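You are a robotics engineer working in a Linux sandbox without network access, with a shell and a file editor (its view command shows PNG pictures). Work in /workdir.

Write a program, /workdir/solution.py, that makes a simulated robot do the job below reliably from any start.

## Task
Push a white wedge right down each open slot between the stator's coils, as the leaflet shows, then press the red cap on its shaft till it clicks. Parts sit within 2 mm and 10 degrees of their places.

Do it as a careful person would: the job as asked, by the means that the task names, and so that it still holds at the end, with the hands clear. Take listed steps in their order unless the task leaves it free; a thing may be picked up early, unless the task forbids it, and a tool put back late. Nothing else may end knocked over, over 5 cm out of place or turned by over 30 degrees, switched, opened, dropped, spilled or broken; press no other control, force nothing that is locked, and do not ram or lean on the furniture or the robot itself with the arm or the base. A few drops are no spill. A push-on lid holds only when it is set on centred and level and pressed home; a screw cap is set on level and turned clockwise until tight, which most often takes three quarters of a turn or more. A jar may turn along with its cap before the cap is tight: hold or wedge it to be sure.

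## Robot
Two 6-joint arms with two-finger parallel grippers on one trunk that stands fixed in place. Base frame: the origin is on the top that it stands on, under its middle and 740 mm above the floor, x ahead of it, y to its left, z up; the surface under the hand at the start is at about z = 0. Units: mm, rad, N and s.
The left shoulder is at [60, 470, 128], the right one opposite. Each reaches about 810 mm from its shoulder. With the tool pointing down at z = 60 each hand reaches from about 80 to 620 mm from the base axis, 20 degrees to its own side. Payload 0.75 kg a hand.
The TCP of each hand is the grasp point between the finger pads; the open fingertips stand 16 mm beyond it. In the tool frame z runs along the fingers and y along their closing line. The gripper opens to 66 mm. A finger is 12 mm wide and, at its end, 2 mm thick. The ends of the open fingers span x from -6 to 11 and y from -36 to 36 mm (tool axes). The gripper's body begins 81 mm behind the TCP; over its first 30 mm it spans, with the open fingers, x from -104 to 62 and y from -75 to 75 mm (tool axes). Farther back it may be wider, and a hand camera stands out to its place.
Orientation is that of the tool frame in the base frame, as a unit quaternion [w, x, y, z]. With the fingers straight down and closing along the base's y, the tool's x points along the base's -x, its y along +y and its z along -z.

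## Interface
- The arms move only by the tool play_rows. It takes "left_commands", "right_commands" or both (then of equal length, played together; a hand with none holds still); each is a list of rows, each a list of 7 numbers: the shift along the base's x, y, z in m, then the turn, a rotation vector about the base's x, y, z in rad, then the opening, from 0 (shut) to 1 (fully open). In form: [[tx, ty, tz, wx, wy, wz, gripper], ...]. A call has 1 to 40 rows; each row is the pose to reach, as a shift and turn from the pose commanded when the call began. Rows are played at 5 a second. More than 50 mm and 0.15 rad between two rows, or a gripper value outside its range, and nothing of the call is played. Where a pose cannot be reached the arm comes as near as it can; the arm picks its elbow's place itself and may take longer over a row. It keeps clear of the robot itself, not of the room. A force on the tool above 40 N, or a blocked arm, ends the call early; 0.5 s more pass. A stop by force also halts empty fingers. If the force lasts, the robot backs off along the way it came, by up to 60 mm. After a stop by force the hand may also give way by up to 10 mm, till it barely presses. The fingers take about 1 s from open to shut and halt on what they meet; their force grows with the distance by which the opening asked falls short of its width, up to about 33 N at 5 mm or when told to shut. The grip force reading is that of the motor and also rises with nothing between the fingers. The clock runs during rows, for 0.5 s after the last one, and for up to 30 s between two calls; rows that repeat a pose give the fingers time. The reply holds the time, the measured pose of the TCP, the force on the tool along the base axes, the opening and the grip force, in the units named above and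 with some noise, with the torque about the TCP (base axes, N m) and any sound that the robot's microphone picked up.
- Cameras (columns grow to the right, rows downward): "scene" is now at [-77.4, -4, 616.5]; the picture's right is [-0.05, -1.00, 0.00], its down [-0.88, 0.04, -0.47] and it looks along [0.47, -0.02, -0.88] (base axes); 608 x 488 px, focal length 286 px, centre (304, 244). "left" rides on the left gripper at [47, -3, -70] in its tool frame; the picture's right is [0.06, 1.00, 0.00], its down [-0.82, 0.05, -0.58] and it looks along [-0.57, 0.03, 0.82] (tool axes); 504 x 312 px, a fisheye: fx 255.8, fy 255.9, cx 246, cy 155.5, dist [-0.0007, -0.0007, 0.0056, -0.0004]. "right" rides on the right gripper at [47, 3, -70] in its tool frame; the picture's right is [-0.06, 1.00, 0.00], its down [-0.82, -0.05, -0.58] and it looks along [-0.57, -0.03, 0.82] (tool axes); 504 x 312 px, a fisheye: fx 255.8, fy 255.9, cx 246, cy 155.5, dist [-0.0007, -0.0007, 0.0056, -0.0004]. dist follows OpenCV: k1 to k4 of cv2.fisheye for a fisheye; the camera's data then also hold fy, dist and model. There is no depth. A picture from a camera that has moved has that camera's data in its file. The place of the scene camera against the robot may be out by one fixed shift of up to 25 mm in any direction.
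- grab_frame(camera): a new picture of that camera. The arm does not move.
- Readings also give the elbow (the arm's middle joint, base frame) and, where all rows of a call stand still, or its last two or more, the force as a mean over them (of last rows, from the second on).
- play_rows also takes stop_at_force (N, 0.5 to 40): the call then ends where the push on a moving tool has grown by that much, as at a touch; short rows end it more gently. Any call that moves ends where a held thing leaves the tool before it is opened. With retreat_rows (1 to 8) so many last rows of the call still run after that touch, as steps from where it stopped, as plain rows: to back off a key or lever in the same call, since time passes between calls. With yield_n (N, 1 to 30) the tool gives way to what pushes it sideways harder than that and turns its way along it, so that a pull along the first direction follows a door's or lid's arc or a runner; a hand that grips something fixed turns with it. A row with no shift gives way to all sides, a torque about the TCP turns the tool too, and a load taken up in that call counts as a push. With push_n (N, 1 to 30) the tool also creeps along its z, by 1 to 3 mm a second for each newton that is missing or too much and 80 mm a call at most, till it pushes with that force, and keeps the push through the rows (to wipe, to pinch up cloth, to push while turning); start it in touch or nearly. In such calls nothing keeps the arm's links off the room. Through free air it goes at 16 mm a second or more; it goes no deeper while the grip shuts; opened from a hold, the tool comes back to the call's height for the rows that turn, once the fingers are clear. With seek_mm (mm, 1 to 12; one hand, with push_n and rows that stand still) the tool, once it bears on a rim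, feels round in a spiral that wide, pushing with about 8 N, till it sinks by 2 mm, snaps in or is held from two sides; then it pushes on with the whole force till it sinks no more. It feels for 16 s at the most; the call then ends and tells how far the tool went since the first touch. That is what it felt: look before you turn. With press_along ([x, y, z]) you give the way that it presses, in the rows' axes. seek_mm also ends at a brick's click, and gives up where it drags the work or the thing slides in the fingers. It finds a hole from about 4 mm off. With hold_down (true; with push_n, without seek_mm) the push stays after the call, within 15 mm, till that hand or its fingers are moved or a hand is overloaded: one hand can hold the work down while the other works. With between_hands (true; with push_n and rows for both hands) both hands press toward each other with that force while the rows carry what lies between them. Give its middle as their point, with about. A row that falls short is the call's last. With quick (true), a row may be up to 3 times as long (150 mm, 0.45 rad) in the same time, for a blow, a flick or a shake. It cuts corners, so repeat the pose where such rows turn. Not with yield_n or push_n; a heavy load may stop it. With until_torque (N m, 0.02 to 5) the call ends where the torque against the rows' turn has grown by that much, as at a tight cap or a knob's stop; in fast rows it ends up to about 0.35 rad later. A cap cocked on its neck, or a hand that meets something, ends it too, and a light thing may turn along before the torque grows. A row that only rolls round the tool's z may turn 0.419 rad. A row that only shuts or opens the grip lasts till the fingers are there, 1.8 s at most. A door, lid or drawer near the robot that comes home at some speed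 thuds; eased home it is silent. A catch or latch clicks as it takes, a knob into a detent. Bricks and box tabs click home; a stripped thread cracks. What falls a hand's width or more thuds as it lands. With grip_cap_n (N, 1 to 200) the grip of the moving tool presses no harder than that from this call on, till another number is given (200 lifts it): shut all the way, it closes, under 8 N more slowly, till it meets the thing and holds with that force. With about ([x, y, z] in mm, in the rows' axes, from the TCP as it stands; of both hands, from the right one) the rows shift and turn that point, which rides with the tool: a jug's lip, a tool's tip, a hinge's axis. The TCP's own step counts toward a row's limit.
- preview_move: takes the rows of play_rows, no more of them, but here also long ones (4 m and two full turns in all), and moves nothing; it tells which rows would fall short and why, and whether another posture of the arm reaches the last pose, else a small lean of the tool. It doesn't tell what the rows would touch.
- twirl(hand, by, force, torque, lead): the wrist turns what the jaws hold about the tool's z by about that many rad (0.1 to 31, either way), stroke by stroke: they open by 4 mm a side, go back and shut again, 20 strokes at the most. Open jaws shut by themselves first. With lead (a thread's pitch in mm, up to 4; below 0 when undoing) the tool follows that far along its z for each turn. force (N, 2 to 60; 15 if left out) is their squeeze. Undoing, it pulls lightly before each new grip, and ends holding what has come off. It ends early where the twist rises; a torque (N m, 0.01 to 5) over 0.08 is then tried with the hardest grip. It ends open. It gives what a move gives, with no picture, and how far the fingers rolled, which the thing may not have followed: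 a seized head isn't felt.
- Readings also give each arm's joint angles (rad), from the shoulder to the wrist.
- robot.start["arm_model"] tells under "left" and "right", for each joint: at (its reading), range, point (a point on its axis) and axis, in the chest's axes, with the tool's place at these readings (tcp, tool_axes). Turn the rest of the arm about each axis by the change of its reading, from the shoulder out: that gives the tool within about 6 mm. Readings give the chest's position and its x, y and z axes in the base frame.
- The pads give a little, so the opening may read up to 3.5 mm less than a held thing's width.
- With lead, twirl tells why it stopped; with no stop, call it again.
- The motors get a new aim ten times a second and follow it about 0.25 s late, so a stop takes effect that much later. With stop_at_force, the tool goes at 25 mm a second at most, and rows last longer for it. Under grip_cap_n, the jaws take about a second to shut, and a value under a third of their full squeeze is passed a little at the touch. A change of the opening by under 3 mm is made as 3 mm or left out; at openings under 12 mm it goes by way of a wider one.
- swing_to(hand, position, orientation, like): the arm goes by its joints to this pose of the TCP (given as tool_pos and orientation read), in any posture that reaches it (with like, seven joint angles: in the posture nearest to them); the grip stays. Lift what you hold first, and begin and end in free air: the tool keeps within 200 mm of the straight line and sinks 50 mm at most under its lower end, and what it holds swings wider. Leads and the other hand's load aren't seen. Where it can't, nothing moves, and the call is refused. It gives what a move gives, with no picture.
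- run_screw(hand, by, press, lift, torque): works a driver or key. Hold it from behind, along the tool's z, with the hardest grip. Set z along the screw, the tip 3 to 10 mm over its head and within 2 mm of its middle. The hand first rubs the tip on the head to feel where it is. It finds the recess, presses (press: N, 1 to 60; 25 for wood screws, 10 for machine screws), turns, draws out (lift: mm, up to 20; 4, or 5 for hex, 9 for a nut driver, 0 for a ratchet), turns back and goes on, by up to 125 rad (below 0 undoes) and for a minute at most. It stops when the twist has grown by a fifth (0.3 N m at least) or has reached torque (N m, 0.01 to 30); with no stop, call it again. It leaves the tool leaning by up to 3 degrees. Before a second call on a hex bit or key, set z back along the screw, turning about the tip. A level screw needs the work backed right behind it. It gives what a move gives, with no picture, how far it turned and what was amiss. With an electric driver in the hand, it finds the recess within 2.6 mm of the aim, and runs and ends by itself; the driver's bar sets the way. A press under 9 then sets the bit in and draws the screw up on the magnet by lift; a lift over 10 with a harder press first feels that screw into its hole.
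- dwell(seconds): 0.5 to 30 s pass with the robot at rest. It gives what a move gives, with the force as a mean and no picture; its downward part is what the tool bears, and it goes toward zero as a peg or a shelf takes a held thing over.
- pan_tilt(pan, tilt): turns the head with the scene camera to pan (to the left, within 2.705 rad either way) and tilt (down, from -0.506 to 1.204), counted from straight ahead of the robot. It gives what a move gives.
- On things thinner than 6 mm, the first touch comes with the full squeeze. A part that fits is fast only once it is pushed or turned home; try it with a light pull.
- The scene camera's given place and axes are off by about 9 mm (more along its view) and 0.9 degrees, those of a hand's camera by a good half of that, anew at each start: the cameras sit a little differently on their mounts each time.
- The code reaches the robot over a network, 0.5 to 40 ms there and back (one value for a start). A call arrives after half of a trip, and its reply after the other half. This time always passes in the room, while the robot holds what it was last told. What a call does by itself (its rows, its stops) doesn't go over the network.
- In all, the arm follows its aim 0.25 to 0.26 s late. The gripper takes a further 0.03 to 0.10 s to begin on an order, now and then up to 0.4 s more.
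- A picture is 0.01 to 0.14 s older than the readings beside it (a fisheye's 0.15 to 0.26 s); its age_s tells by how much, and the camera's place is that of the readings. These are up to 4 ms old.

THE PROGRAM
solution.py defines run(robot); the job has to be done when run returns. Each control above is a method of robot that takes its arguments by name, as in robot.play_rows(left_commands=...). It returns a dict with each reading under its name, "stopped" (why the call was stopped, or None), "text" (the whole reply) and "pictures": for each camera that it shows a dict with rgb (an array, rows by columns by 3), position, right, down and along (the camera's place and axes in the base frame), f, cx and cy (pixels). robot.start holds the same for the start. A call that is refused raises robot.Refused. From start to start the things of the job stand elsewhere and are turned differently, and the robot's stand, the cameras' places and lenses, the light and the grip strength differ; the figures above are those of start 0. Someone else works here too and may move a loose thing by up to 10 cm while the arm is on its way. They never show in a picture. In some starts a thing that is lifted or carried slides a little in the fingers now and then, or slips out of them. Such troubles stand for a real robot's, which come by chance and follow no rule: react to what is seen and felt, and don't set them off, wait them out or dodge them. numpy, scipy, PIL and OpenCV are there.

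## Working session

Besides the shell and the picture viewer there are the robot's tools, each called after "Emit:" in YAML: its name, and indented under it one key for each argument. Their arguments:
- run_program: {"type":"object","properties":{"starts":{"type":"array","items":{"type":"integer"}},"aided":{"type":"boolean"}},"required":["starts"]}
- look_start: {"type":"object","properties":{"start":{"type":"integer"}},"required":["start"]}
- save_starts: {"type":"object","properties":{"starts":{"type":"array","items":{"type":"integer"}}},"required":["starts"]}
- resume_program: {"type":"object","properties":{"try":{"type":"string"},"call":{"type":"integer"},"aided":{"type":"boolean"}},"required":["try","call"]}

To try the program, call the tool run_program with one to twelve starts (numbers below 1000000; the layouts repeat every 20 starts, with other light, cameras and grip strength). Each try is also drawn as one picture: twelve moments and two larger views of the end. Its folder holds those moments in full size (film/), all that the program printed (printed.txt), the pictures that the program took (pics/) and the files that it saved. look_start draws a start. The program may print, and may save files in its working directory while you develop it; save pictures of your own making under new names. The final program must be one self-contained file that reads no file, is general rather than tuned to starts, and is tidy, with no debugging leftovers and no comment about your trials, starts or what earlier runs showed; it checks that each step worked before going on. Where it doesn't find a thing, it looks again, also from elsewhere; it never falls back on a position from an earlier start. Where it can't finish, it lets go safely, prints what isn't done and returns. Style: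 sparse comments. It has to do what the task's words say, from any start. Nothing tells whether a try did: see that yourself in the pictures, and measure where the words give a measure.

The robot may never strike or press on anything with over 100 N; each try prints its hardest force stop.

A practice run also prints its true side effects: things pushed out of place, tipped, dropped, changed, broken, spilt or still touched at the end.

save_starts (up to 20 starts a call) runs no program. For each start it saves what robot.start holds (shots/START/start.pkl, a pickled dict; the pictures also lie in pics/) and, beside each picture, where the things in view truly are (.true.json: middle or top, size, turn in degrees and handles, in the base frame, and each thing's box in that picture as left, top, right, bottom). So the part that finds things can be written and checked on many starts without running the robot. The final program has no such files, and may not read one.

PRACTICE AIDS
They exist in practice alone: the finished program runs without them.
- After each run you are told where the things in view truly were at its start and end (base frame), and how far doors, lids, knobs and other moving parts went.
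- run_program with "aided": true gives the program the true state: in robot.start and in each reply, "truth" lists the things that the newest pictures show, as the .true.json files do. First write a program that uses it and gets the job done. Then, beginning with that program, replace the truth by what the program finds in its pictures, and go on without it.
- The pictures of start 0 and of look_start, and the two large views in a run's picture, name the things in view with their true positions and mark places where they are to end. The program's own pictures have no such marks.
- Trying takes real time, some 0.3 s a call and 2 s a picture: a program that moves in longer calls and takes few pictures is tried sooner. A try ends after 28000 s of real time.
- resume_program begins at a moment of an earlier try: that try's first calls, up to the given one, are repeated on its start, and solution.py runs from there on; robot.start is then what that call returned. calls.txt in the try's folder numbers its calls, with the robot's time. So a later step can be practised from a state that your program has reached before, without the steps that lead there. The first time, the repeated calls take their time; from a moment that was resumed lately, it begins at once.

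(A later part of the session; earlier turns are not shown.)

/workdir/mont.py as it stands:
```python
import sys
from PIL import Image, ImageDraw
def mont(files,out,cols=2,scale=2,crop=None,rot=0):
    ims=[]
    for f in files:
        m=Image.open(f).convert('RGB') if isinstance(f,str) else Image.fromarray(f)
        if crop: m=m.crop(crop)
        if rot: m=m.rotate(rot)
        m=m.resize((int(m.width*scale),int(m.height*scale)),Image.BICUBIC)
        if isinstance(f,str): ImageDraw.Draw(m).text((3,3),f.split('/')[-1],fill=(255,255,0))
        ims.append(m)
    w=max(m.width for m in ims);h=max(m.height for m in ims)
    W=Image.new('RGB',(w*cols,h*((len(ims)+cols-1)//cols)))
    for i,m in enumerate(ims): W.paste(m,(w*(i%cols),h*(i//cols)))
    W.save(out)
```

View /workdir/pics/a.png

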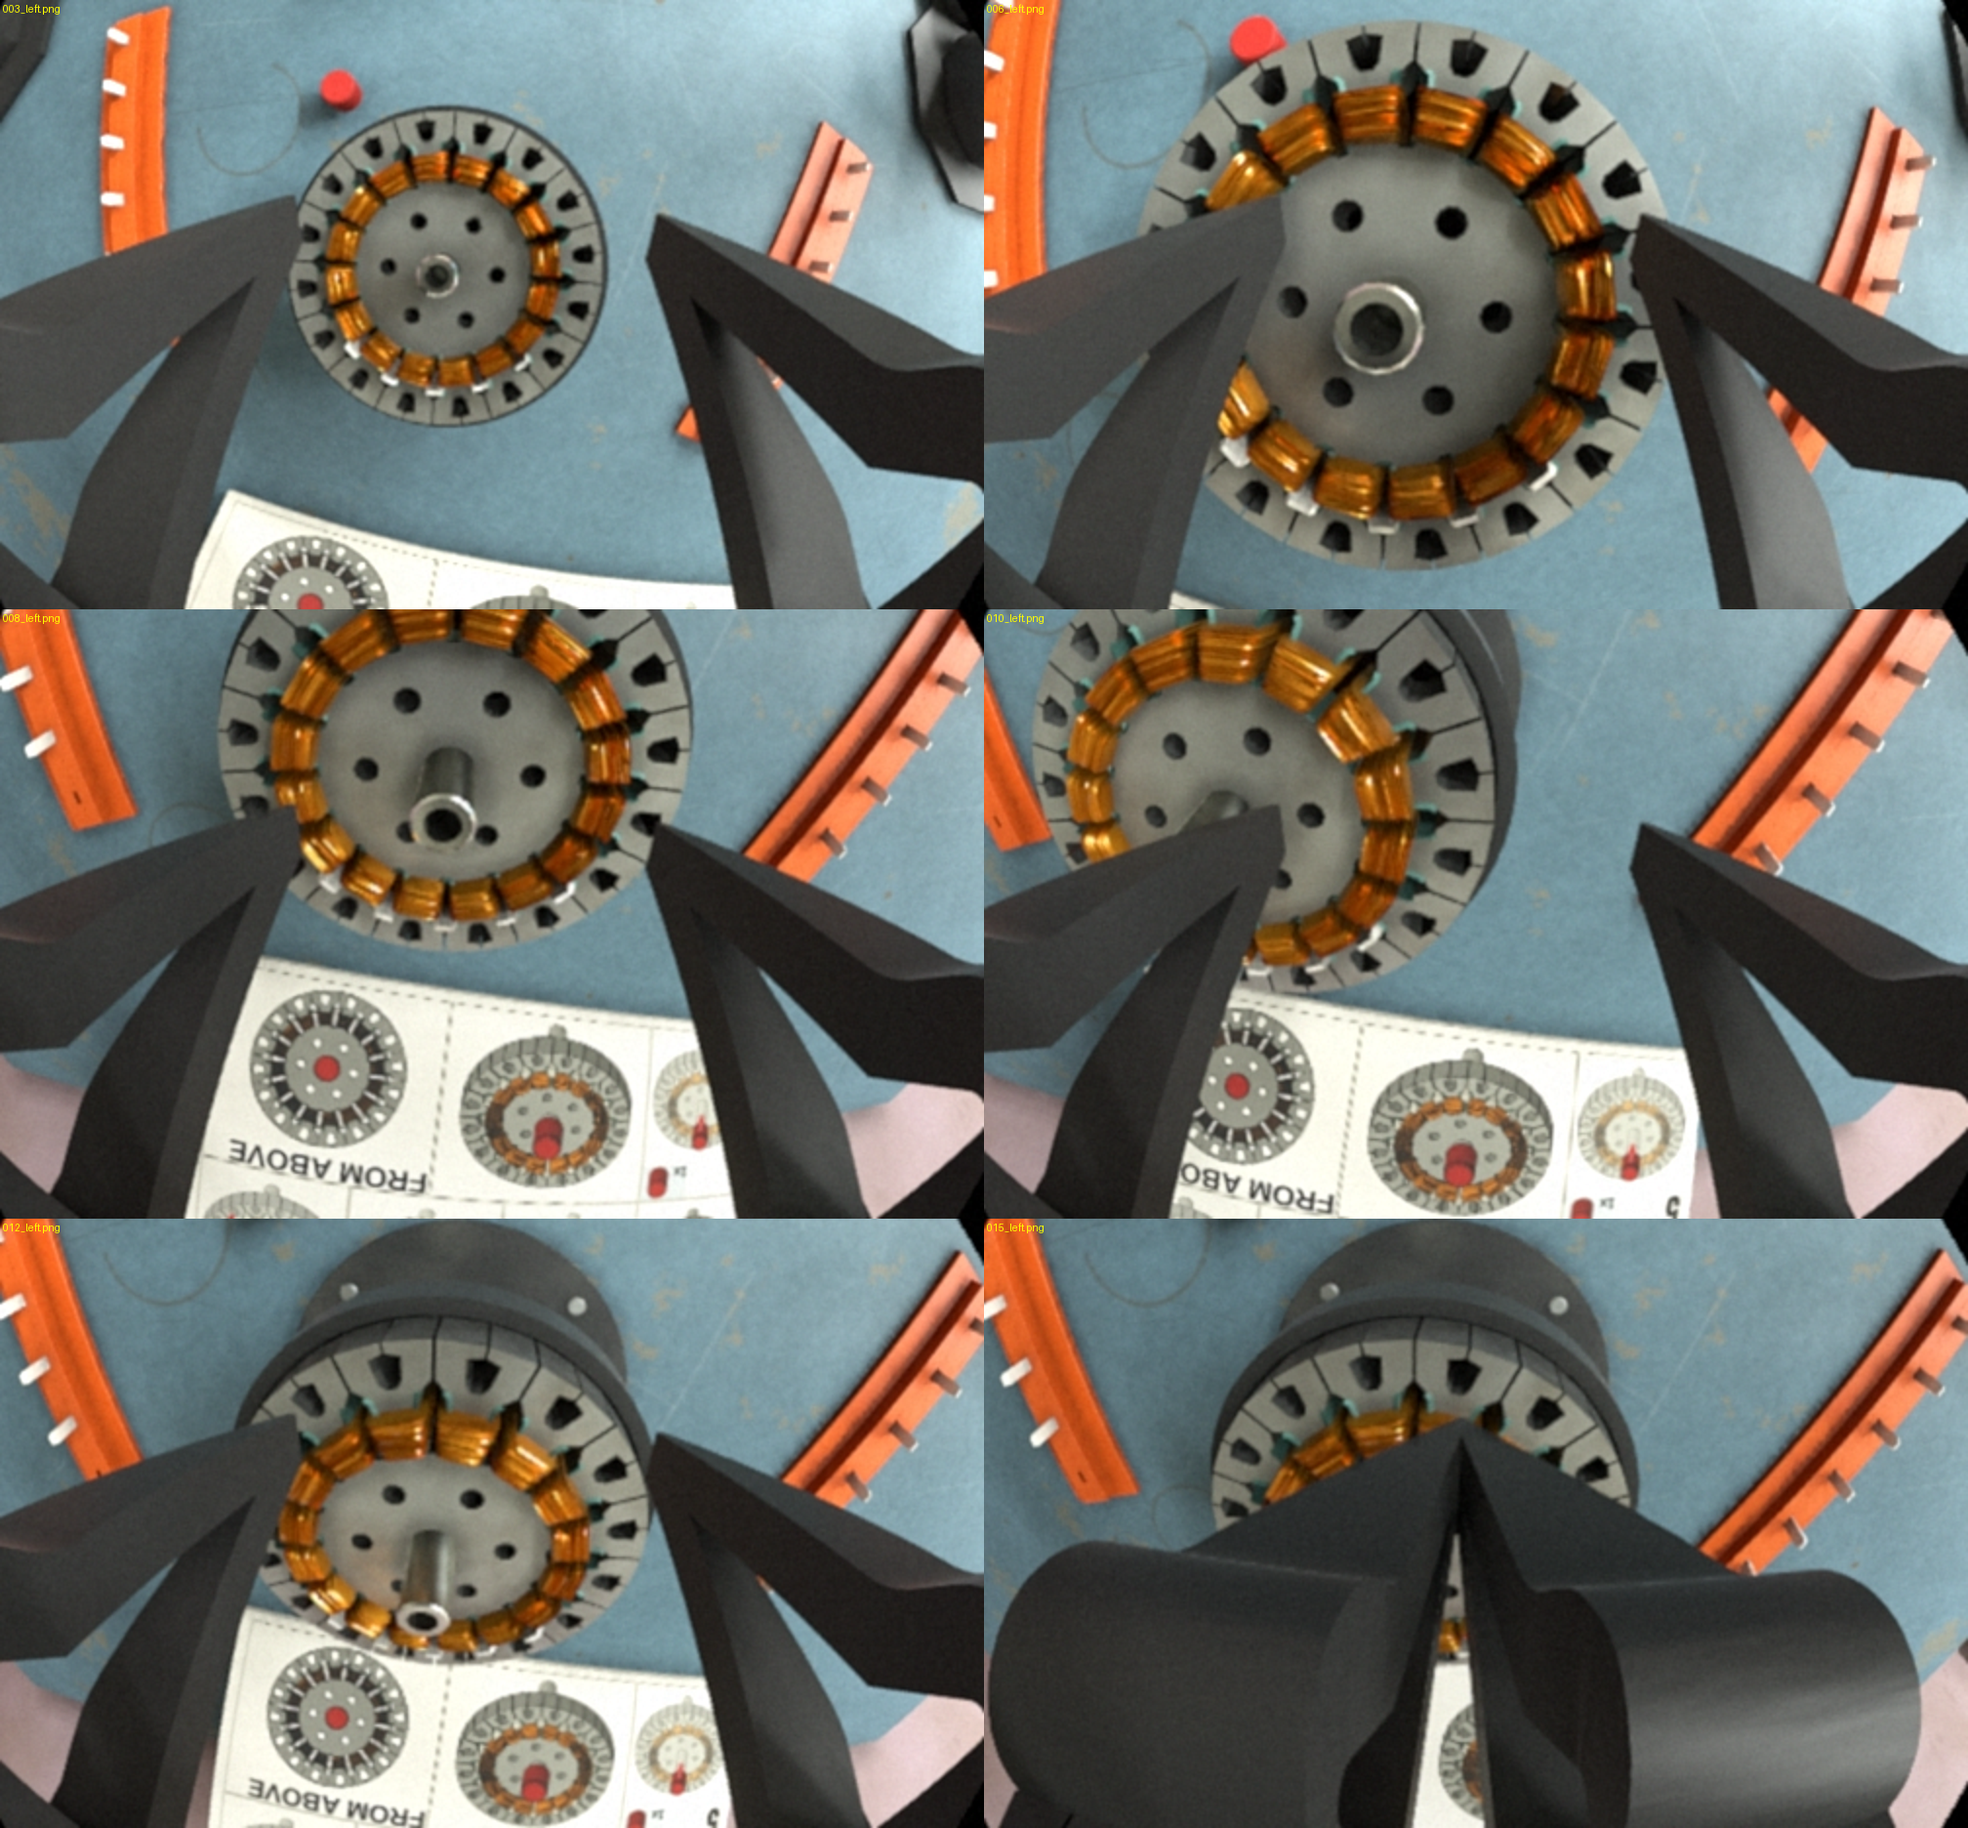

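View /workdir/pics/b.png

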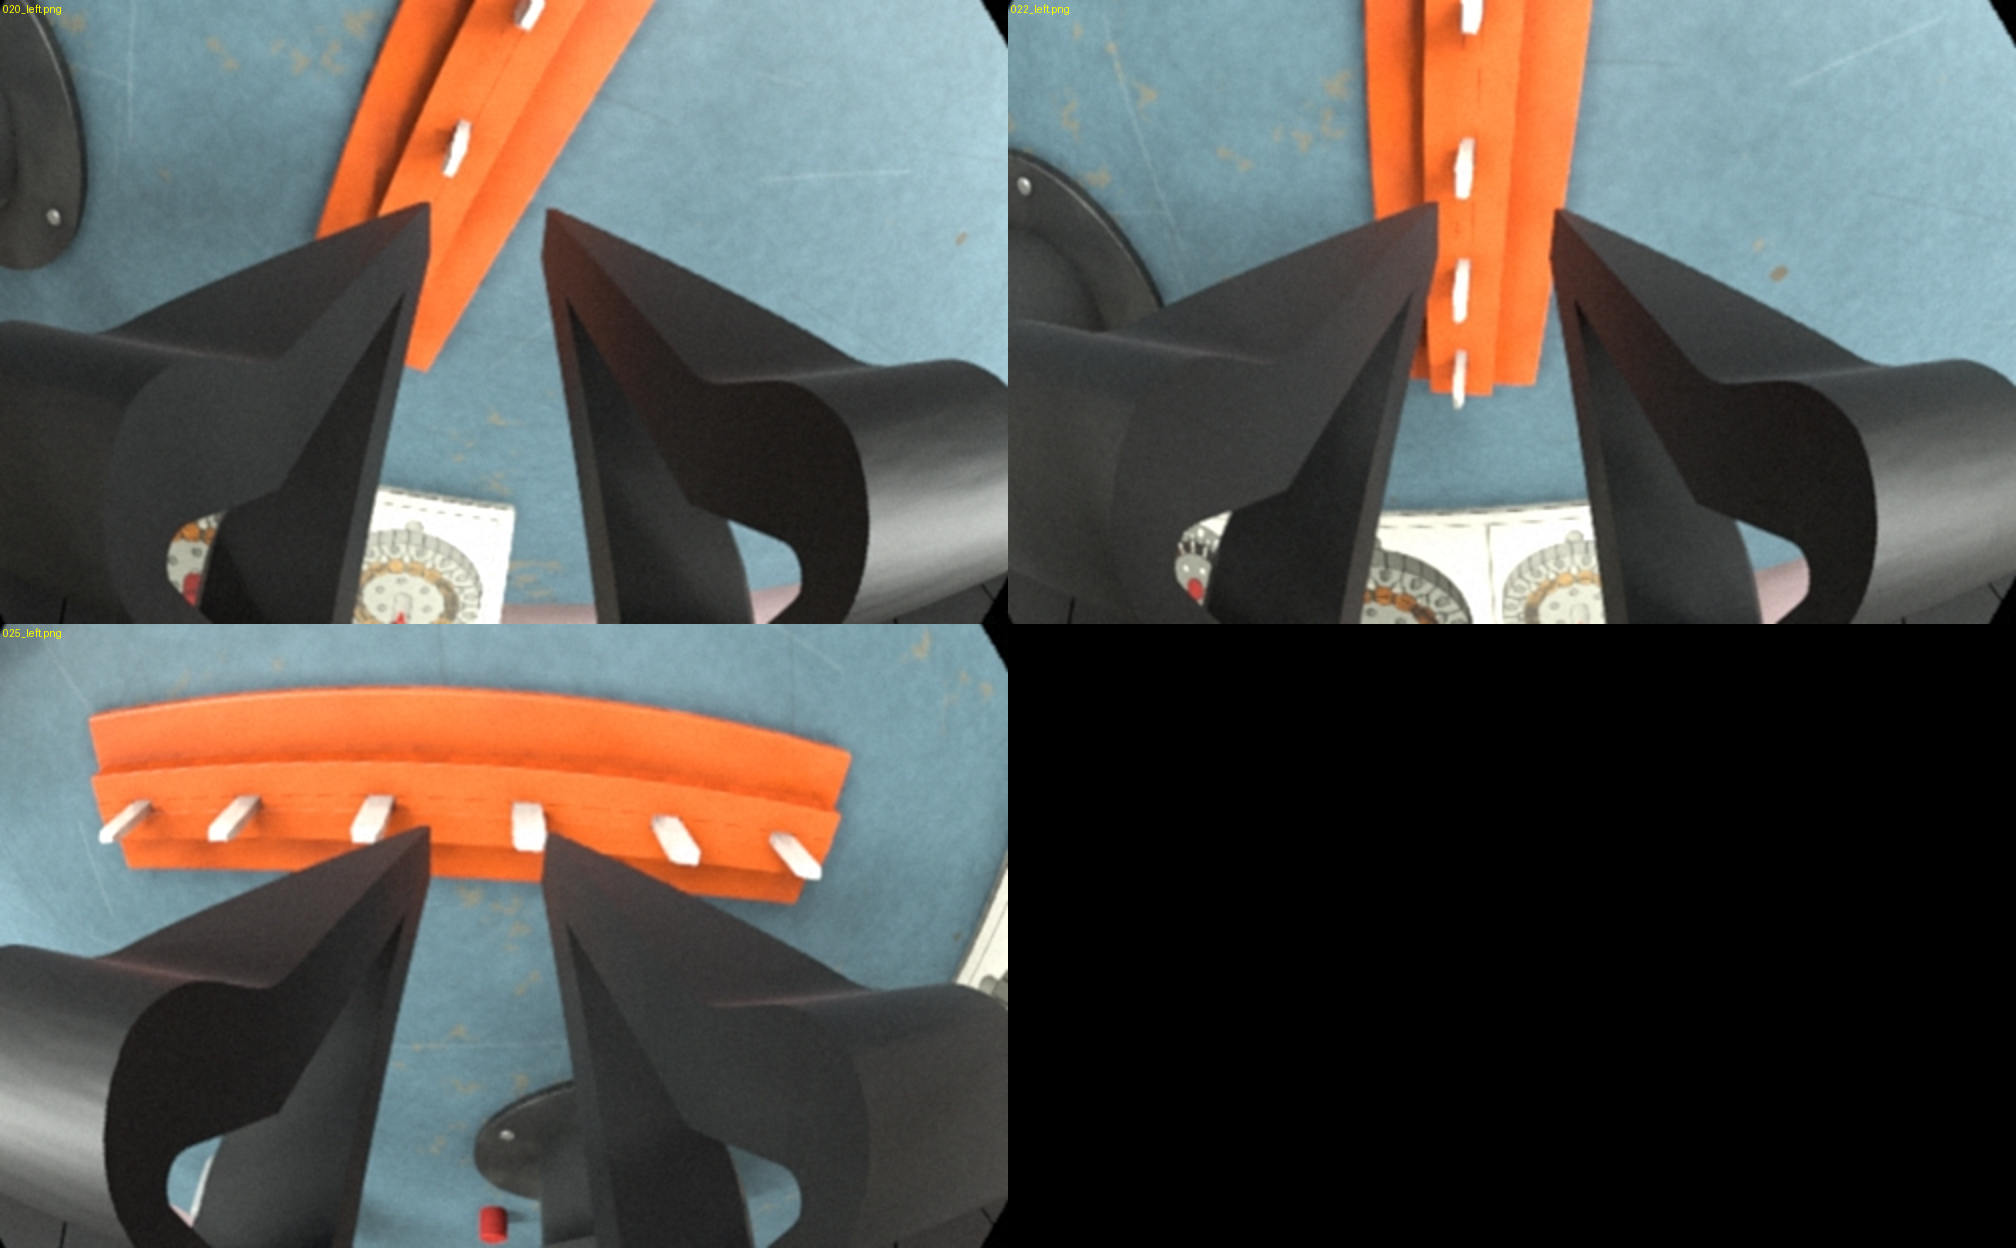

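View /workdir/pics/c.png

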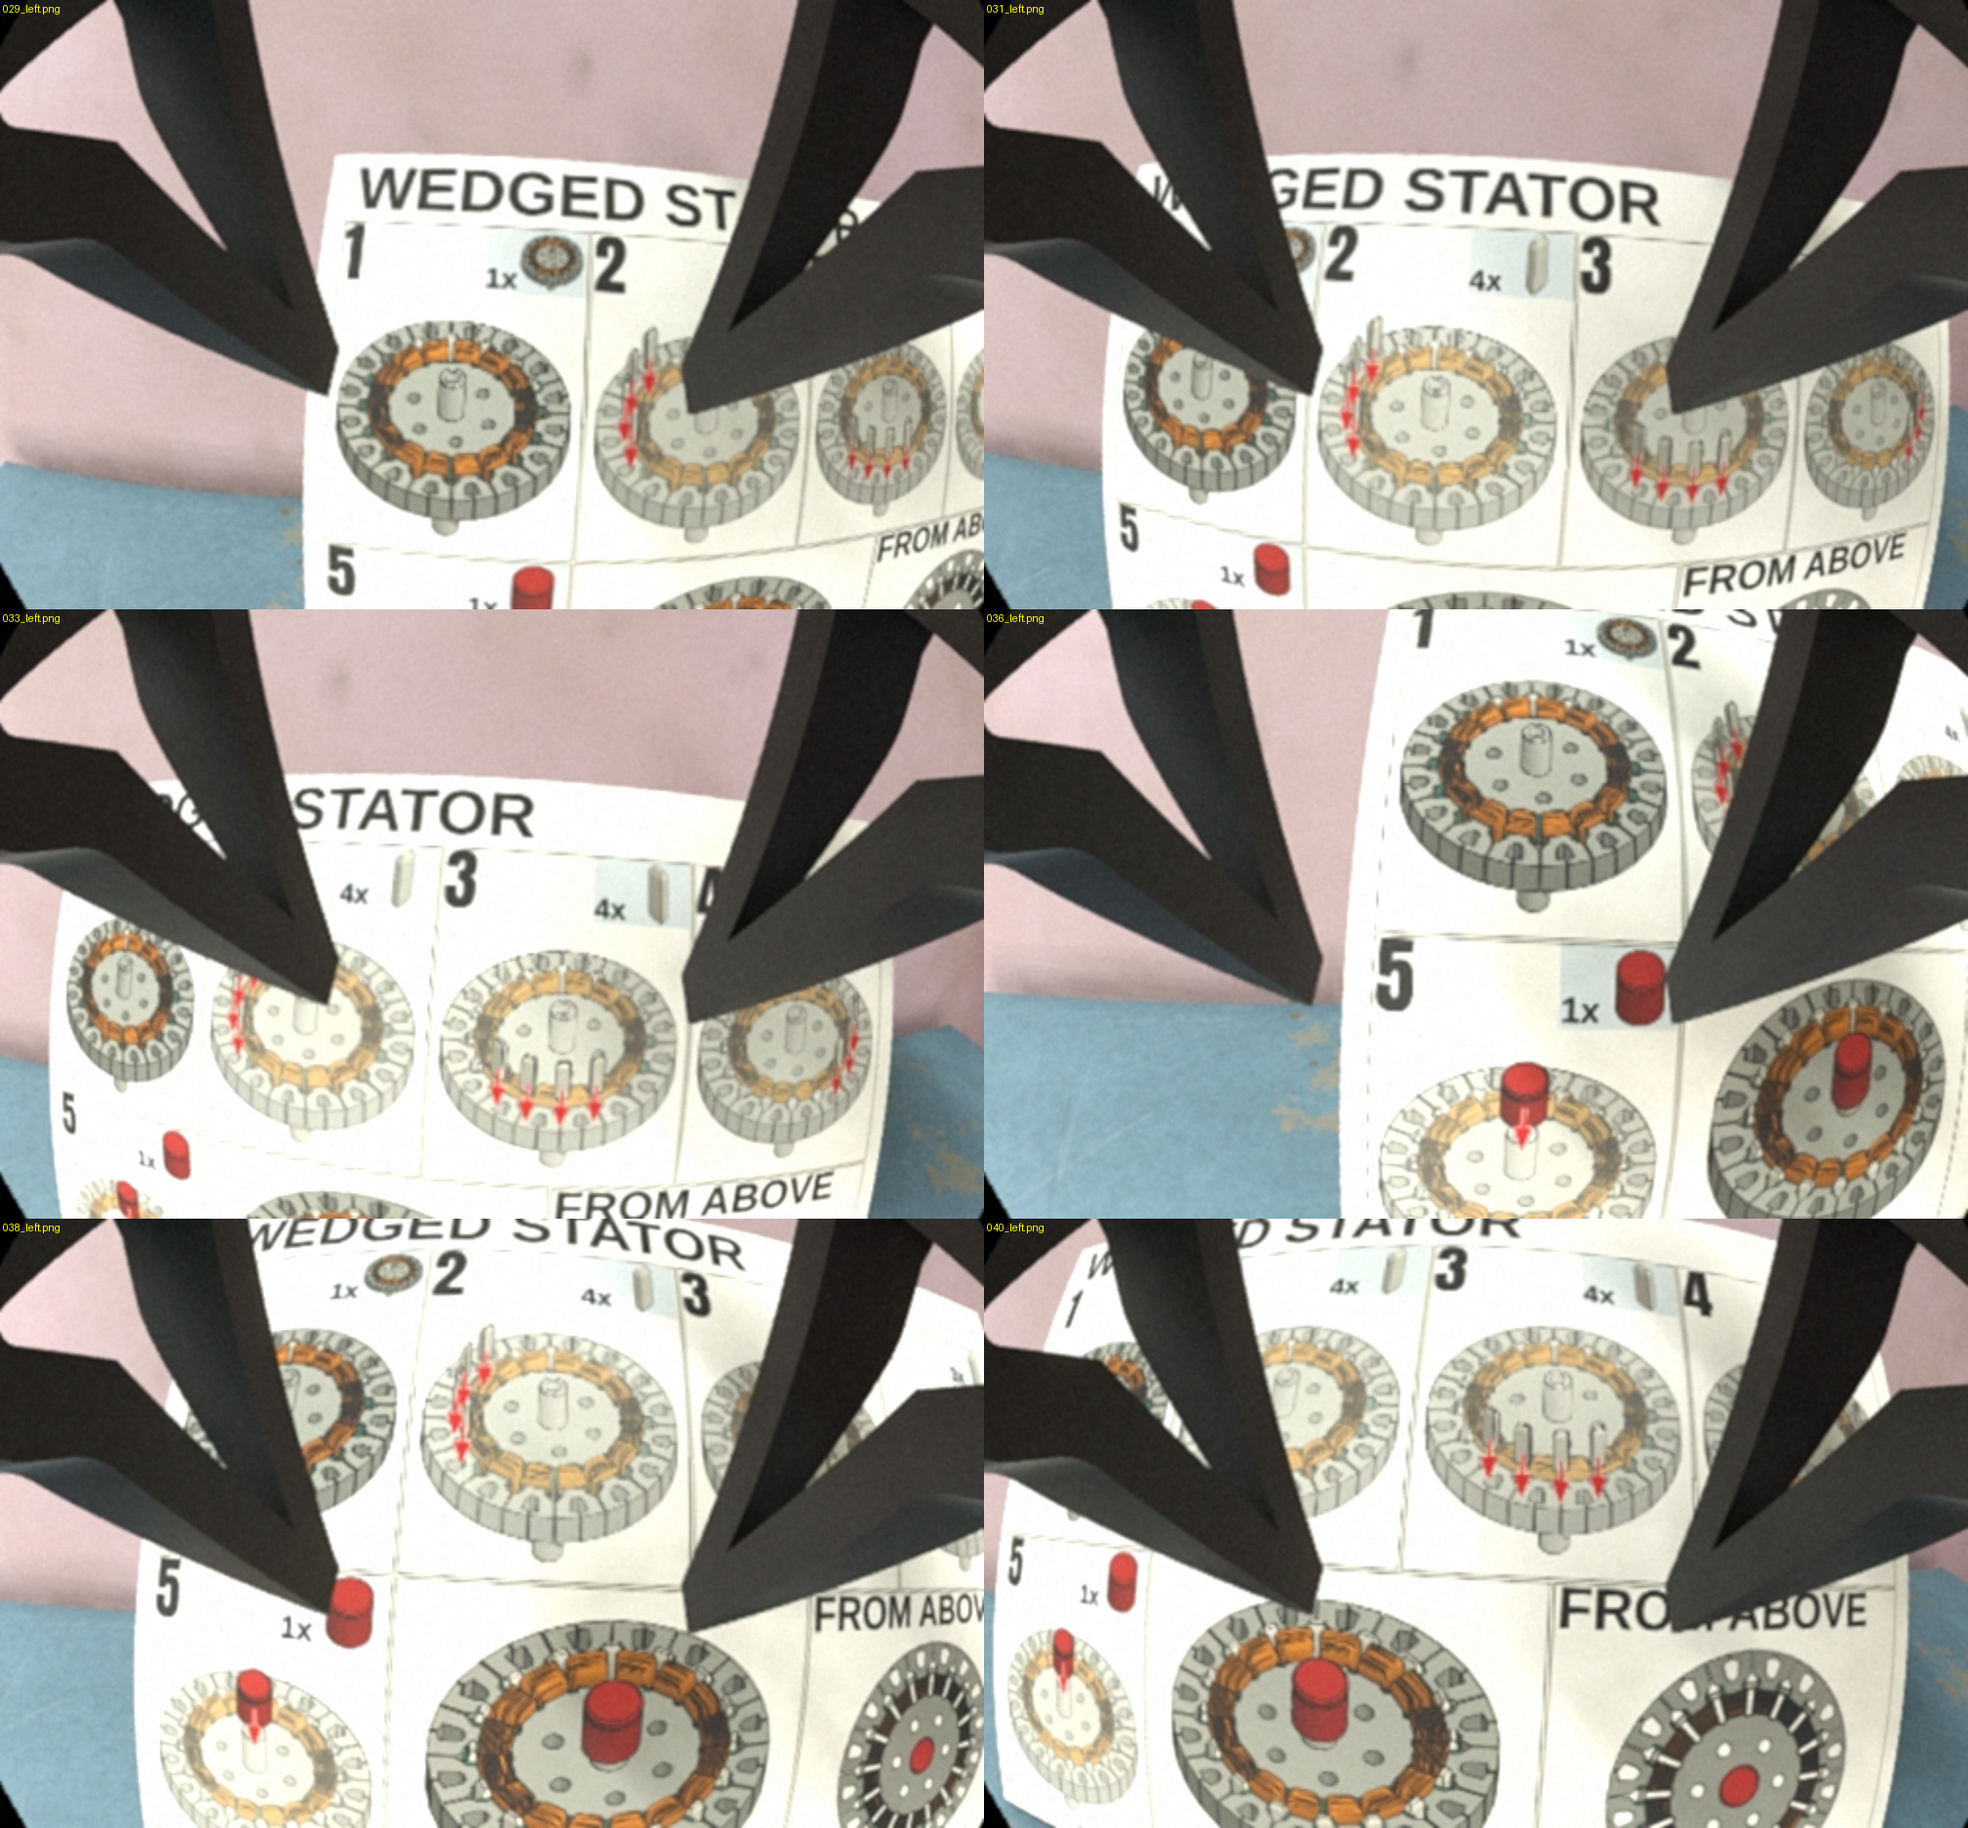

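```bash
cd /workdir && python3 -c "
from mont import *
import numpy as np
d='runs/003_start0/pics/'
a=np.array(Image.open(d+'006_left.png').convert('RGB')); a=(255*(a/255.)**0.6).astype('uint8')
mont([a],'pics/a.png',cols=1,scale=6,crop=(70,0,360,300))
mont([d+'031_left.png'],'pics/b.png',cols=1,scale=10,crop=(190,60,340,200),rot=180)
import pickle
L=pickle.load(open('runs/003_start0/log.pkl','rb'))
print(L[1][1]['text'],L[1][1]['taken']); print(L[1][1]['truth'])
"
```

```text
taken 
[{'name': 'hard slot wedge', 'centre': [166.0, 273.0, 22.0], 'size': [3.0, 7.0, 31.0], 'yaw': -113.0, 'tilt': 0, 'foot_top_z': [6.0, 37.0]}, {'name': 'hard slot wedge', 'centre': [203.0, 257.0, 22.0], 'size': [3.0, 7.0, 31.0], 'yaw': -113.0, 'tilt': 0, 'foot_top_z': [6.0, 37.0]}, {'name': 'hard slot wedge', 'centre': [240.0, 241.0, 22.0], 'size': [3.0, 7.0, 31.0], 'yaw': -113.0, 'tilt': 0, 'foot_top_z': [6.0, 37.0]}, {'name': 'hard slot wedge', 'centre': [276.0, 226.0, 22.0], 'size': [3.0, 7.0, 31.0], 'yaw': -113.0, 'tilt': 0, 'foot_top_z': [6.0, 37.0]}, {'name': 'hard slot wedge', 'centre': [313.0, 210.0, 22.0], 'size': [3.0, 7.0, 31.0], 'yaw': -113.0, 'tilt': 0, 'foot_top_z': [6.0, 37.0]}, {'name': 'hard slot wedge', 'centre': [350.0, 194.0, 22.0], 'size': [3.0, 7.0, 31.0], 'yaw': -113.0, 'tilt': 0, 'foot_top_z': [6.0, 37.0]}, {'name': 'hard slot wedge', 'centre': [113.0, -254.0, 22.0], 'size': [3.0, 7.0, 31.0], 'yaw': -81.0, 'tilt': 0, 'foot_top_z': [6.0, 37.0]}, {'name': 'hard slot wedge', 'centre': [152.0, -248.0, 22.0], 'size': [3.0, 7.0, 31.0], 'yaw': -81.0, 'tilt': 0, 'foot_top_z': [6.0, 37.0]}, {'name': 'hard slot wedge', 'centre': [192.0, -242.0, 22.0], 'size': [3.0, 7.0, 31.0], 'yaw': -81.0, 'tilt': 0, 'foot_top_z': [6.0, 37.0]}, {'name': 'hard slot wedge', 'centre': [231.0, -236.0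, 22.0], 'size': [3.0, 7.0, 31.0], 'yaw': -81.0, 'tilt': 0, 'foot_top_z': [6.0, 37.0]}, {'name': 'hard slot wedge', 'centre': [271.0, -230.0, 22.0], 'size': [3.0, 7.0, 31.0], 'yaw': -81.0, 'tilt': 0, 'foot_top_z': [6.0, 37.0]}, {'name': 'shaft cap', 'centre': [161.0, -77.0, 12.0], 'size': [21.0, 21.0, 24.0], 'yaw': -105.0, 'tilt': 0, 'foot_top_z': [0.0, 24.0]}, {'name': 'half-wedged stator', 'centre': [260.0, 0.0, 74.0], 'size': [127.0, 127.0, 128.0], 'yaw': -90.0, 'tilt': 0, 'foot_top_z': [10.0, 138.0]}, {'name': 'wedge holder', 'centre': [258.0, 234.0, 8.0], 'size': [60.0, 250.0, 16.0], 'yaw': -113.0, 'tilt': 0, 'foot_top_z': [0.0, 16.0]}, {'name': 'wedge holder', 'centre': [212.0, -239.0, 8.0], 'size': [60.0, 250.0, 16.0], 'yaw': -81.0, 'tilt': 0, 'foot_top_z': [0.0, 16.0]}, {'name': 'wedging leaflet', 'centre': [567.0, 37.0, 133.0], 'size': [420.0, 193.0, 265.0], 'yaw': -100.0, 'tilt': 0, 'foot_top_z': [0.0, 265.0]}]
```

View /workdir/pics/a.png

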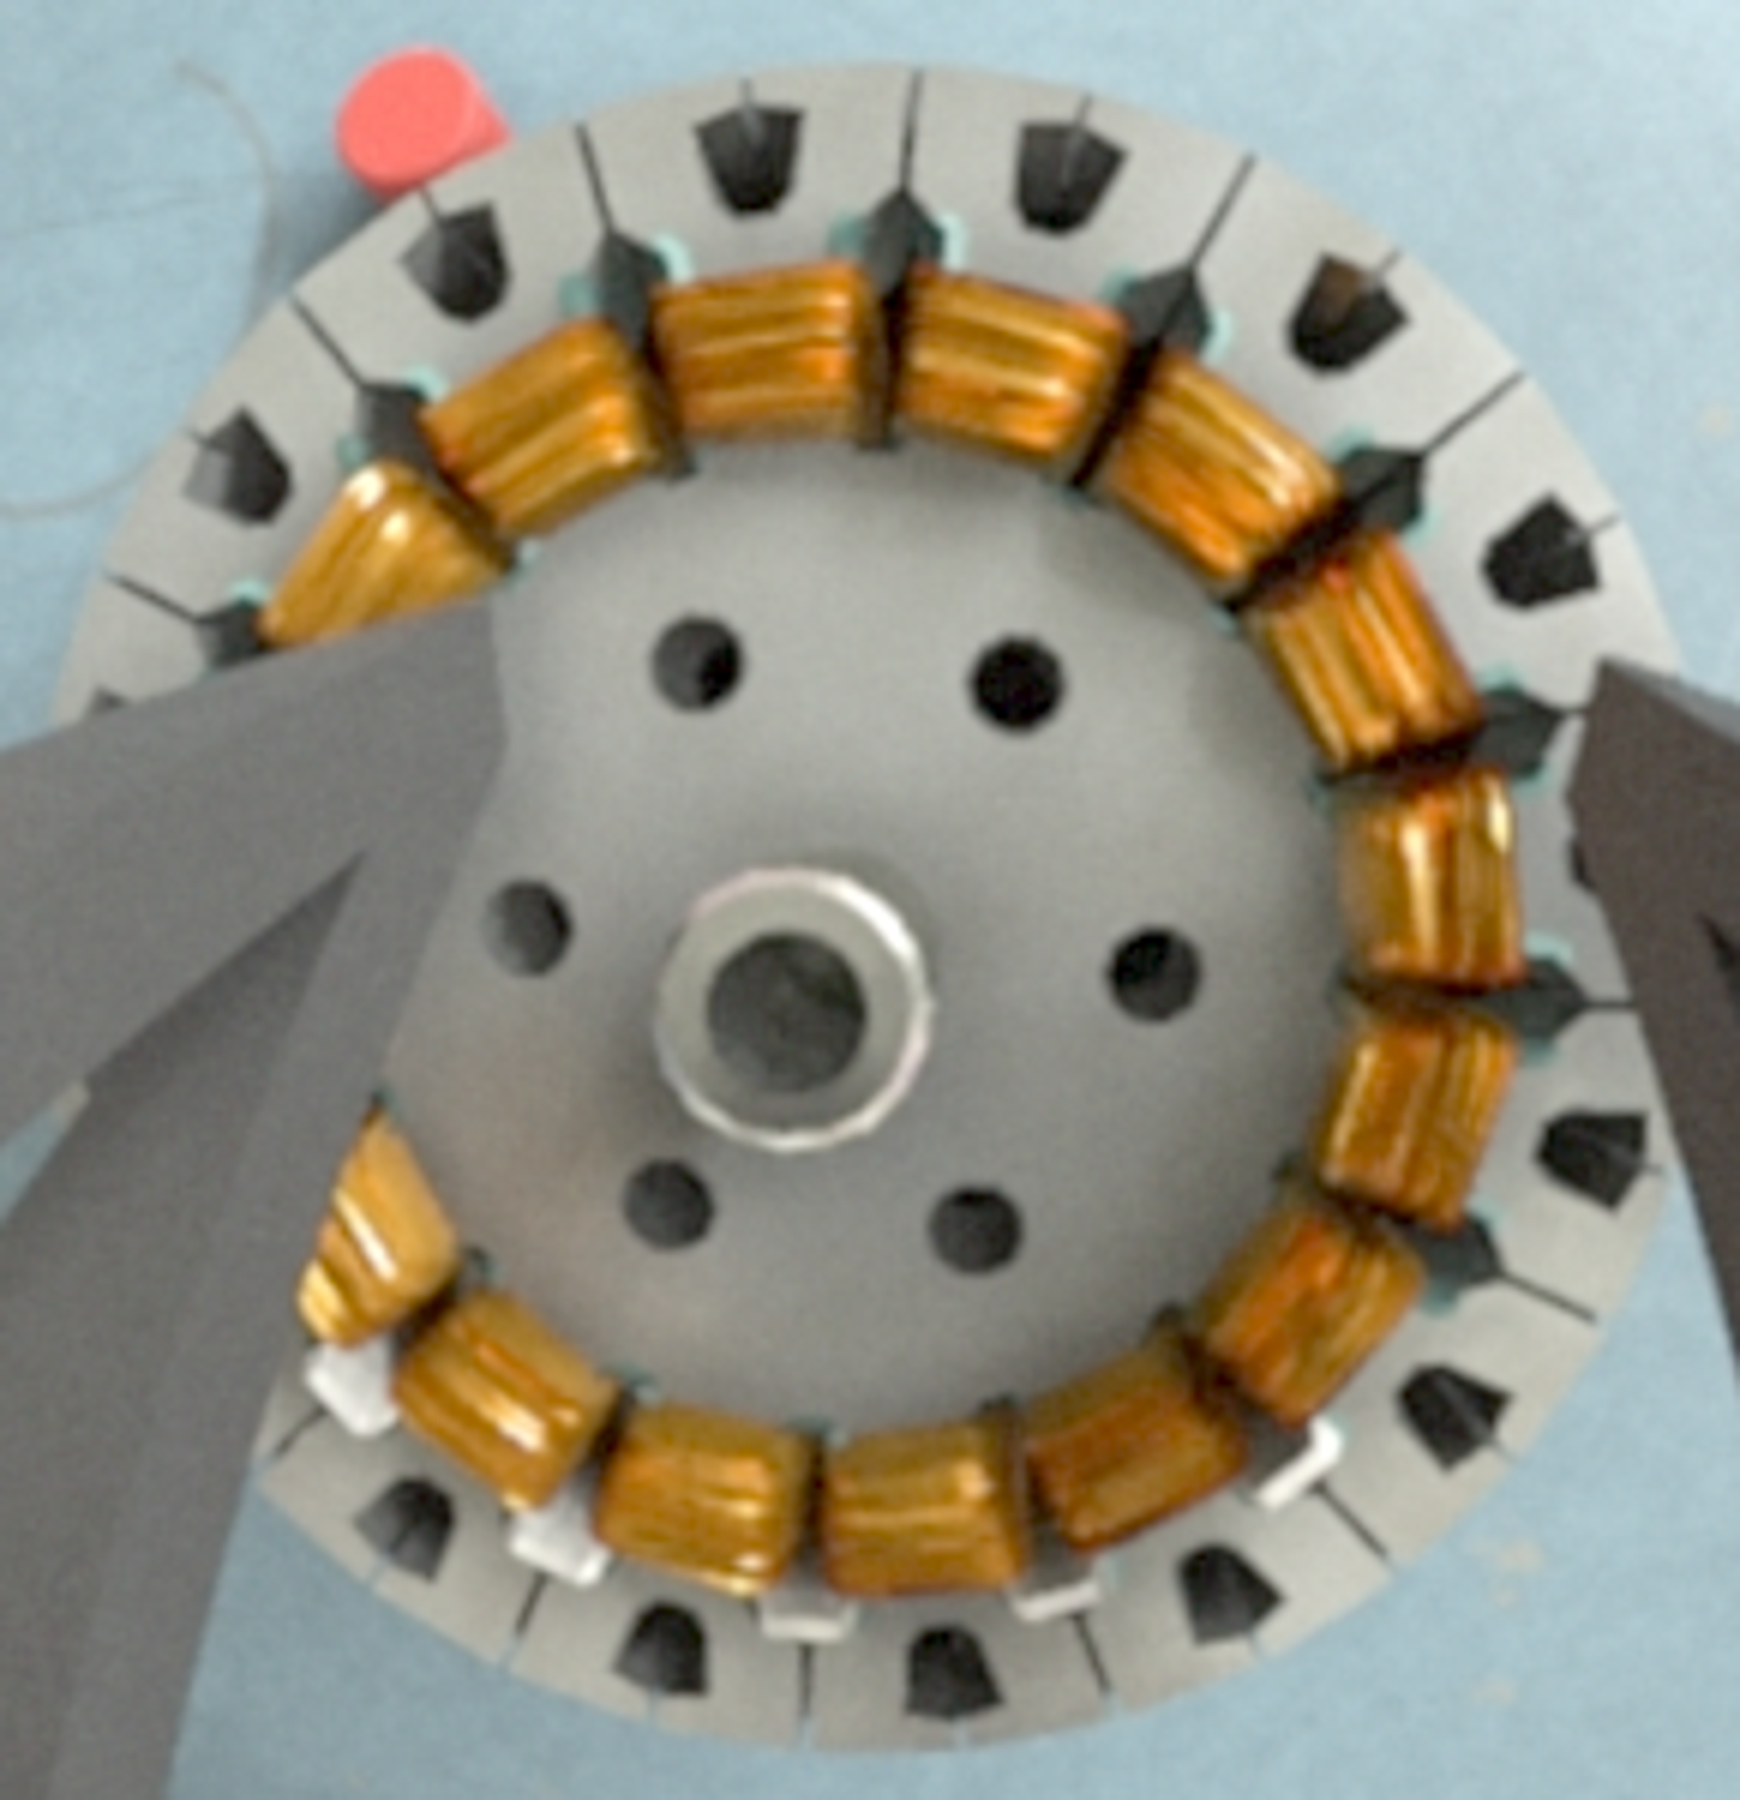

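View /workdir/pics/b.png

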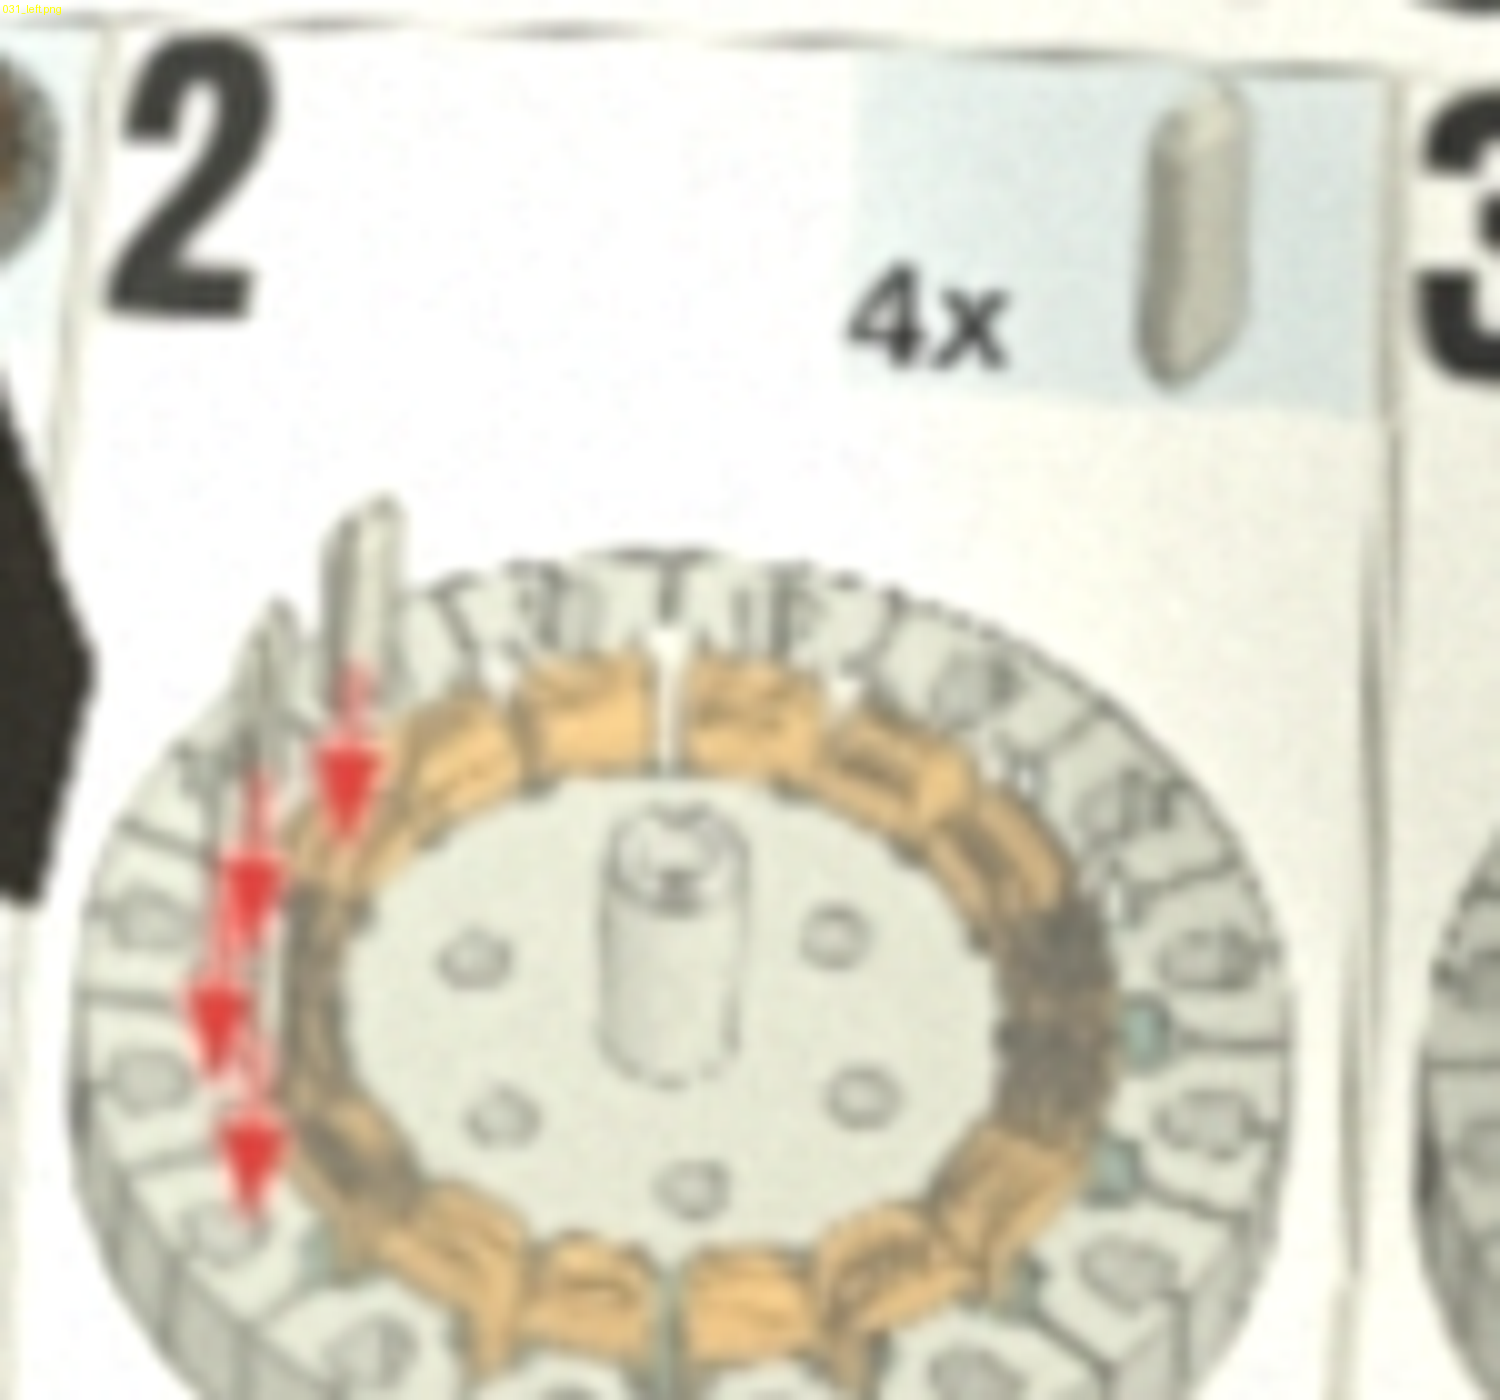

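```bash
cd /workdir && cat > geo.py <<'E'
import numpy as np, cv2, pickle
from scipy.spatial.transform import Rotation as Rot
from scipy.optimize import least_squares
from scipy import ndimage as ndi
def rv(w): return Rot.from_rotvec(w).as_matrix()
def lg(R): return Rot.from_matrix(R).as_rotvec()
def qmat(q): return Rot.from_quat([q[1], q[2], q[3], q[0]]).as_matrix()
def campose(p):
    R=np.array([p['right'],p['down'],p['along']],float).T
    return Rot.from_matrix(R).as_matrix(), np.array(p['position'],float)
def proj(p,R,t,X):
    c=(np.asarray(X,float)-t)@R
    if p.get('model')=='fisheye':
        r=np.hypot(c[...,0],c[...,1])+1e-12; th=np.arctan2(r,c[...,2]); k=p['dist']; t2=th*th
        d=th*(1+t2*(k[0]+t2*(k[1]+t2*(k[2]+t2*k[3]))))/r
    else: d=1/c[...,2]
    return np.stack([p['cx']+p['f']*c[...,0]*d,p['cy']+p.get('fy',p['f'])*c[...,1]*d],-1)
def pol(r,a,z=0):
    r,a,z=np.broadcast_arrays(r,a,z); return np.stack([r*np.cos(a),r*np.sin(a),z],-1).astype(float)
def sample(img,uv): return cv2.remap(img,uv[...,0].astype('float32'),uv[...,1].astype('float32'),cv2.INTER_CUBIC)
E
cat > m1.py <<'E'
from geo import *
from PIL import Image
L=pickle.load(open('runs/003_start0/log.pkl','rb'))
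p=L[1][1]['pictures']['left']
o=np.array([(752,160,191.25),(1068,175,168.75),(1343,315,146.25),(1543,555,123.75),(1595,1155,78.75),(1453,1415,56.25),(1225,1595,33.75),(950,1675,11.25),(663,1652,-11.25),(408,1525,-33.75),(240,470,236.25),(460,265,213.75)])
i=np.array([(697,663,210),(1017,685,150),(1153,975,90),(975,1228,30),(668,1205,-30),(527,928,270.)])
rim=np.array([(917,68,180),(1252,157,157.5),(1520,375,135),(1597,1320,67.5),(1390,1562,45),(1112,1700,22.5),(803,1745,0),(580,122,202.5),(290,298,225),(103,575,247.5)])
px=lambda a:(a[:,:2]+.5)/6-.5+[70,0]
R0,t0=campose(p); t0=t0-[260,0,108]
def f(x):
    R=rv(x[:3])@R0;t=t0+x[3:6]
    return np.concatenate([(proj(p,R,t,pol(r,np.radians(a[:,2]),z))-px(a)).ravel() for a,r,z in((o,x[6],0),(i,x[7],x[8]),(rim,63.5,0),(np.array([[789,1012,0.]]),0,x[9]))])
s=least_squares(f,[0,0,0,0,0,0,56,22,0,30]);print(s.x,np.degrees(s.x[:3]),np.std(s.fun)); x=s.x
R=rv(x[:3])@R0;t=t0+x[3:6]; print(t)
g=np.arange(-70,70,.08); X=np.stack([*np.meshgrid(g,-g),np.zeros((len(g),len(g)))],-1)
a=sample(p['rgb'],proj(p,R,t,X)); a=(255*(a/255.)**0.6).astype('uint8')
for r in (30,40,45,50,55,60): cv2.circle(a,(875,875),int(r/.08),(0,0,255),1)
Image.fromarray(a).save('pics/a.png')
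E
python3 m1.py
```

```text
[ 2.10114625e-03 -3.31004350e-02  1.64227494e-02 -5.03675170e+00
 -3.11195265e+00 -1.16642050e+01  5.71093956e+01  2.17850470e+01
  4.82305976e-02  2.74721447e+01] [ 0.12038681 -1.89651523  0.94095423] 0.3947989829801904
[-12.1367517    8.38804735 103.73579501]
```

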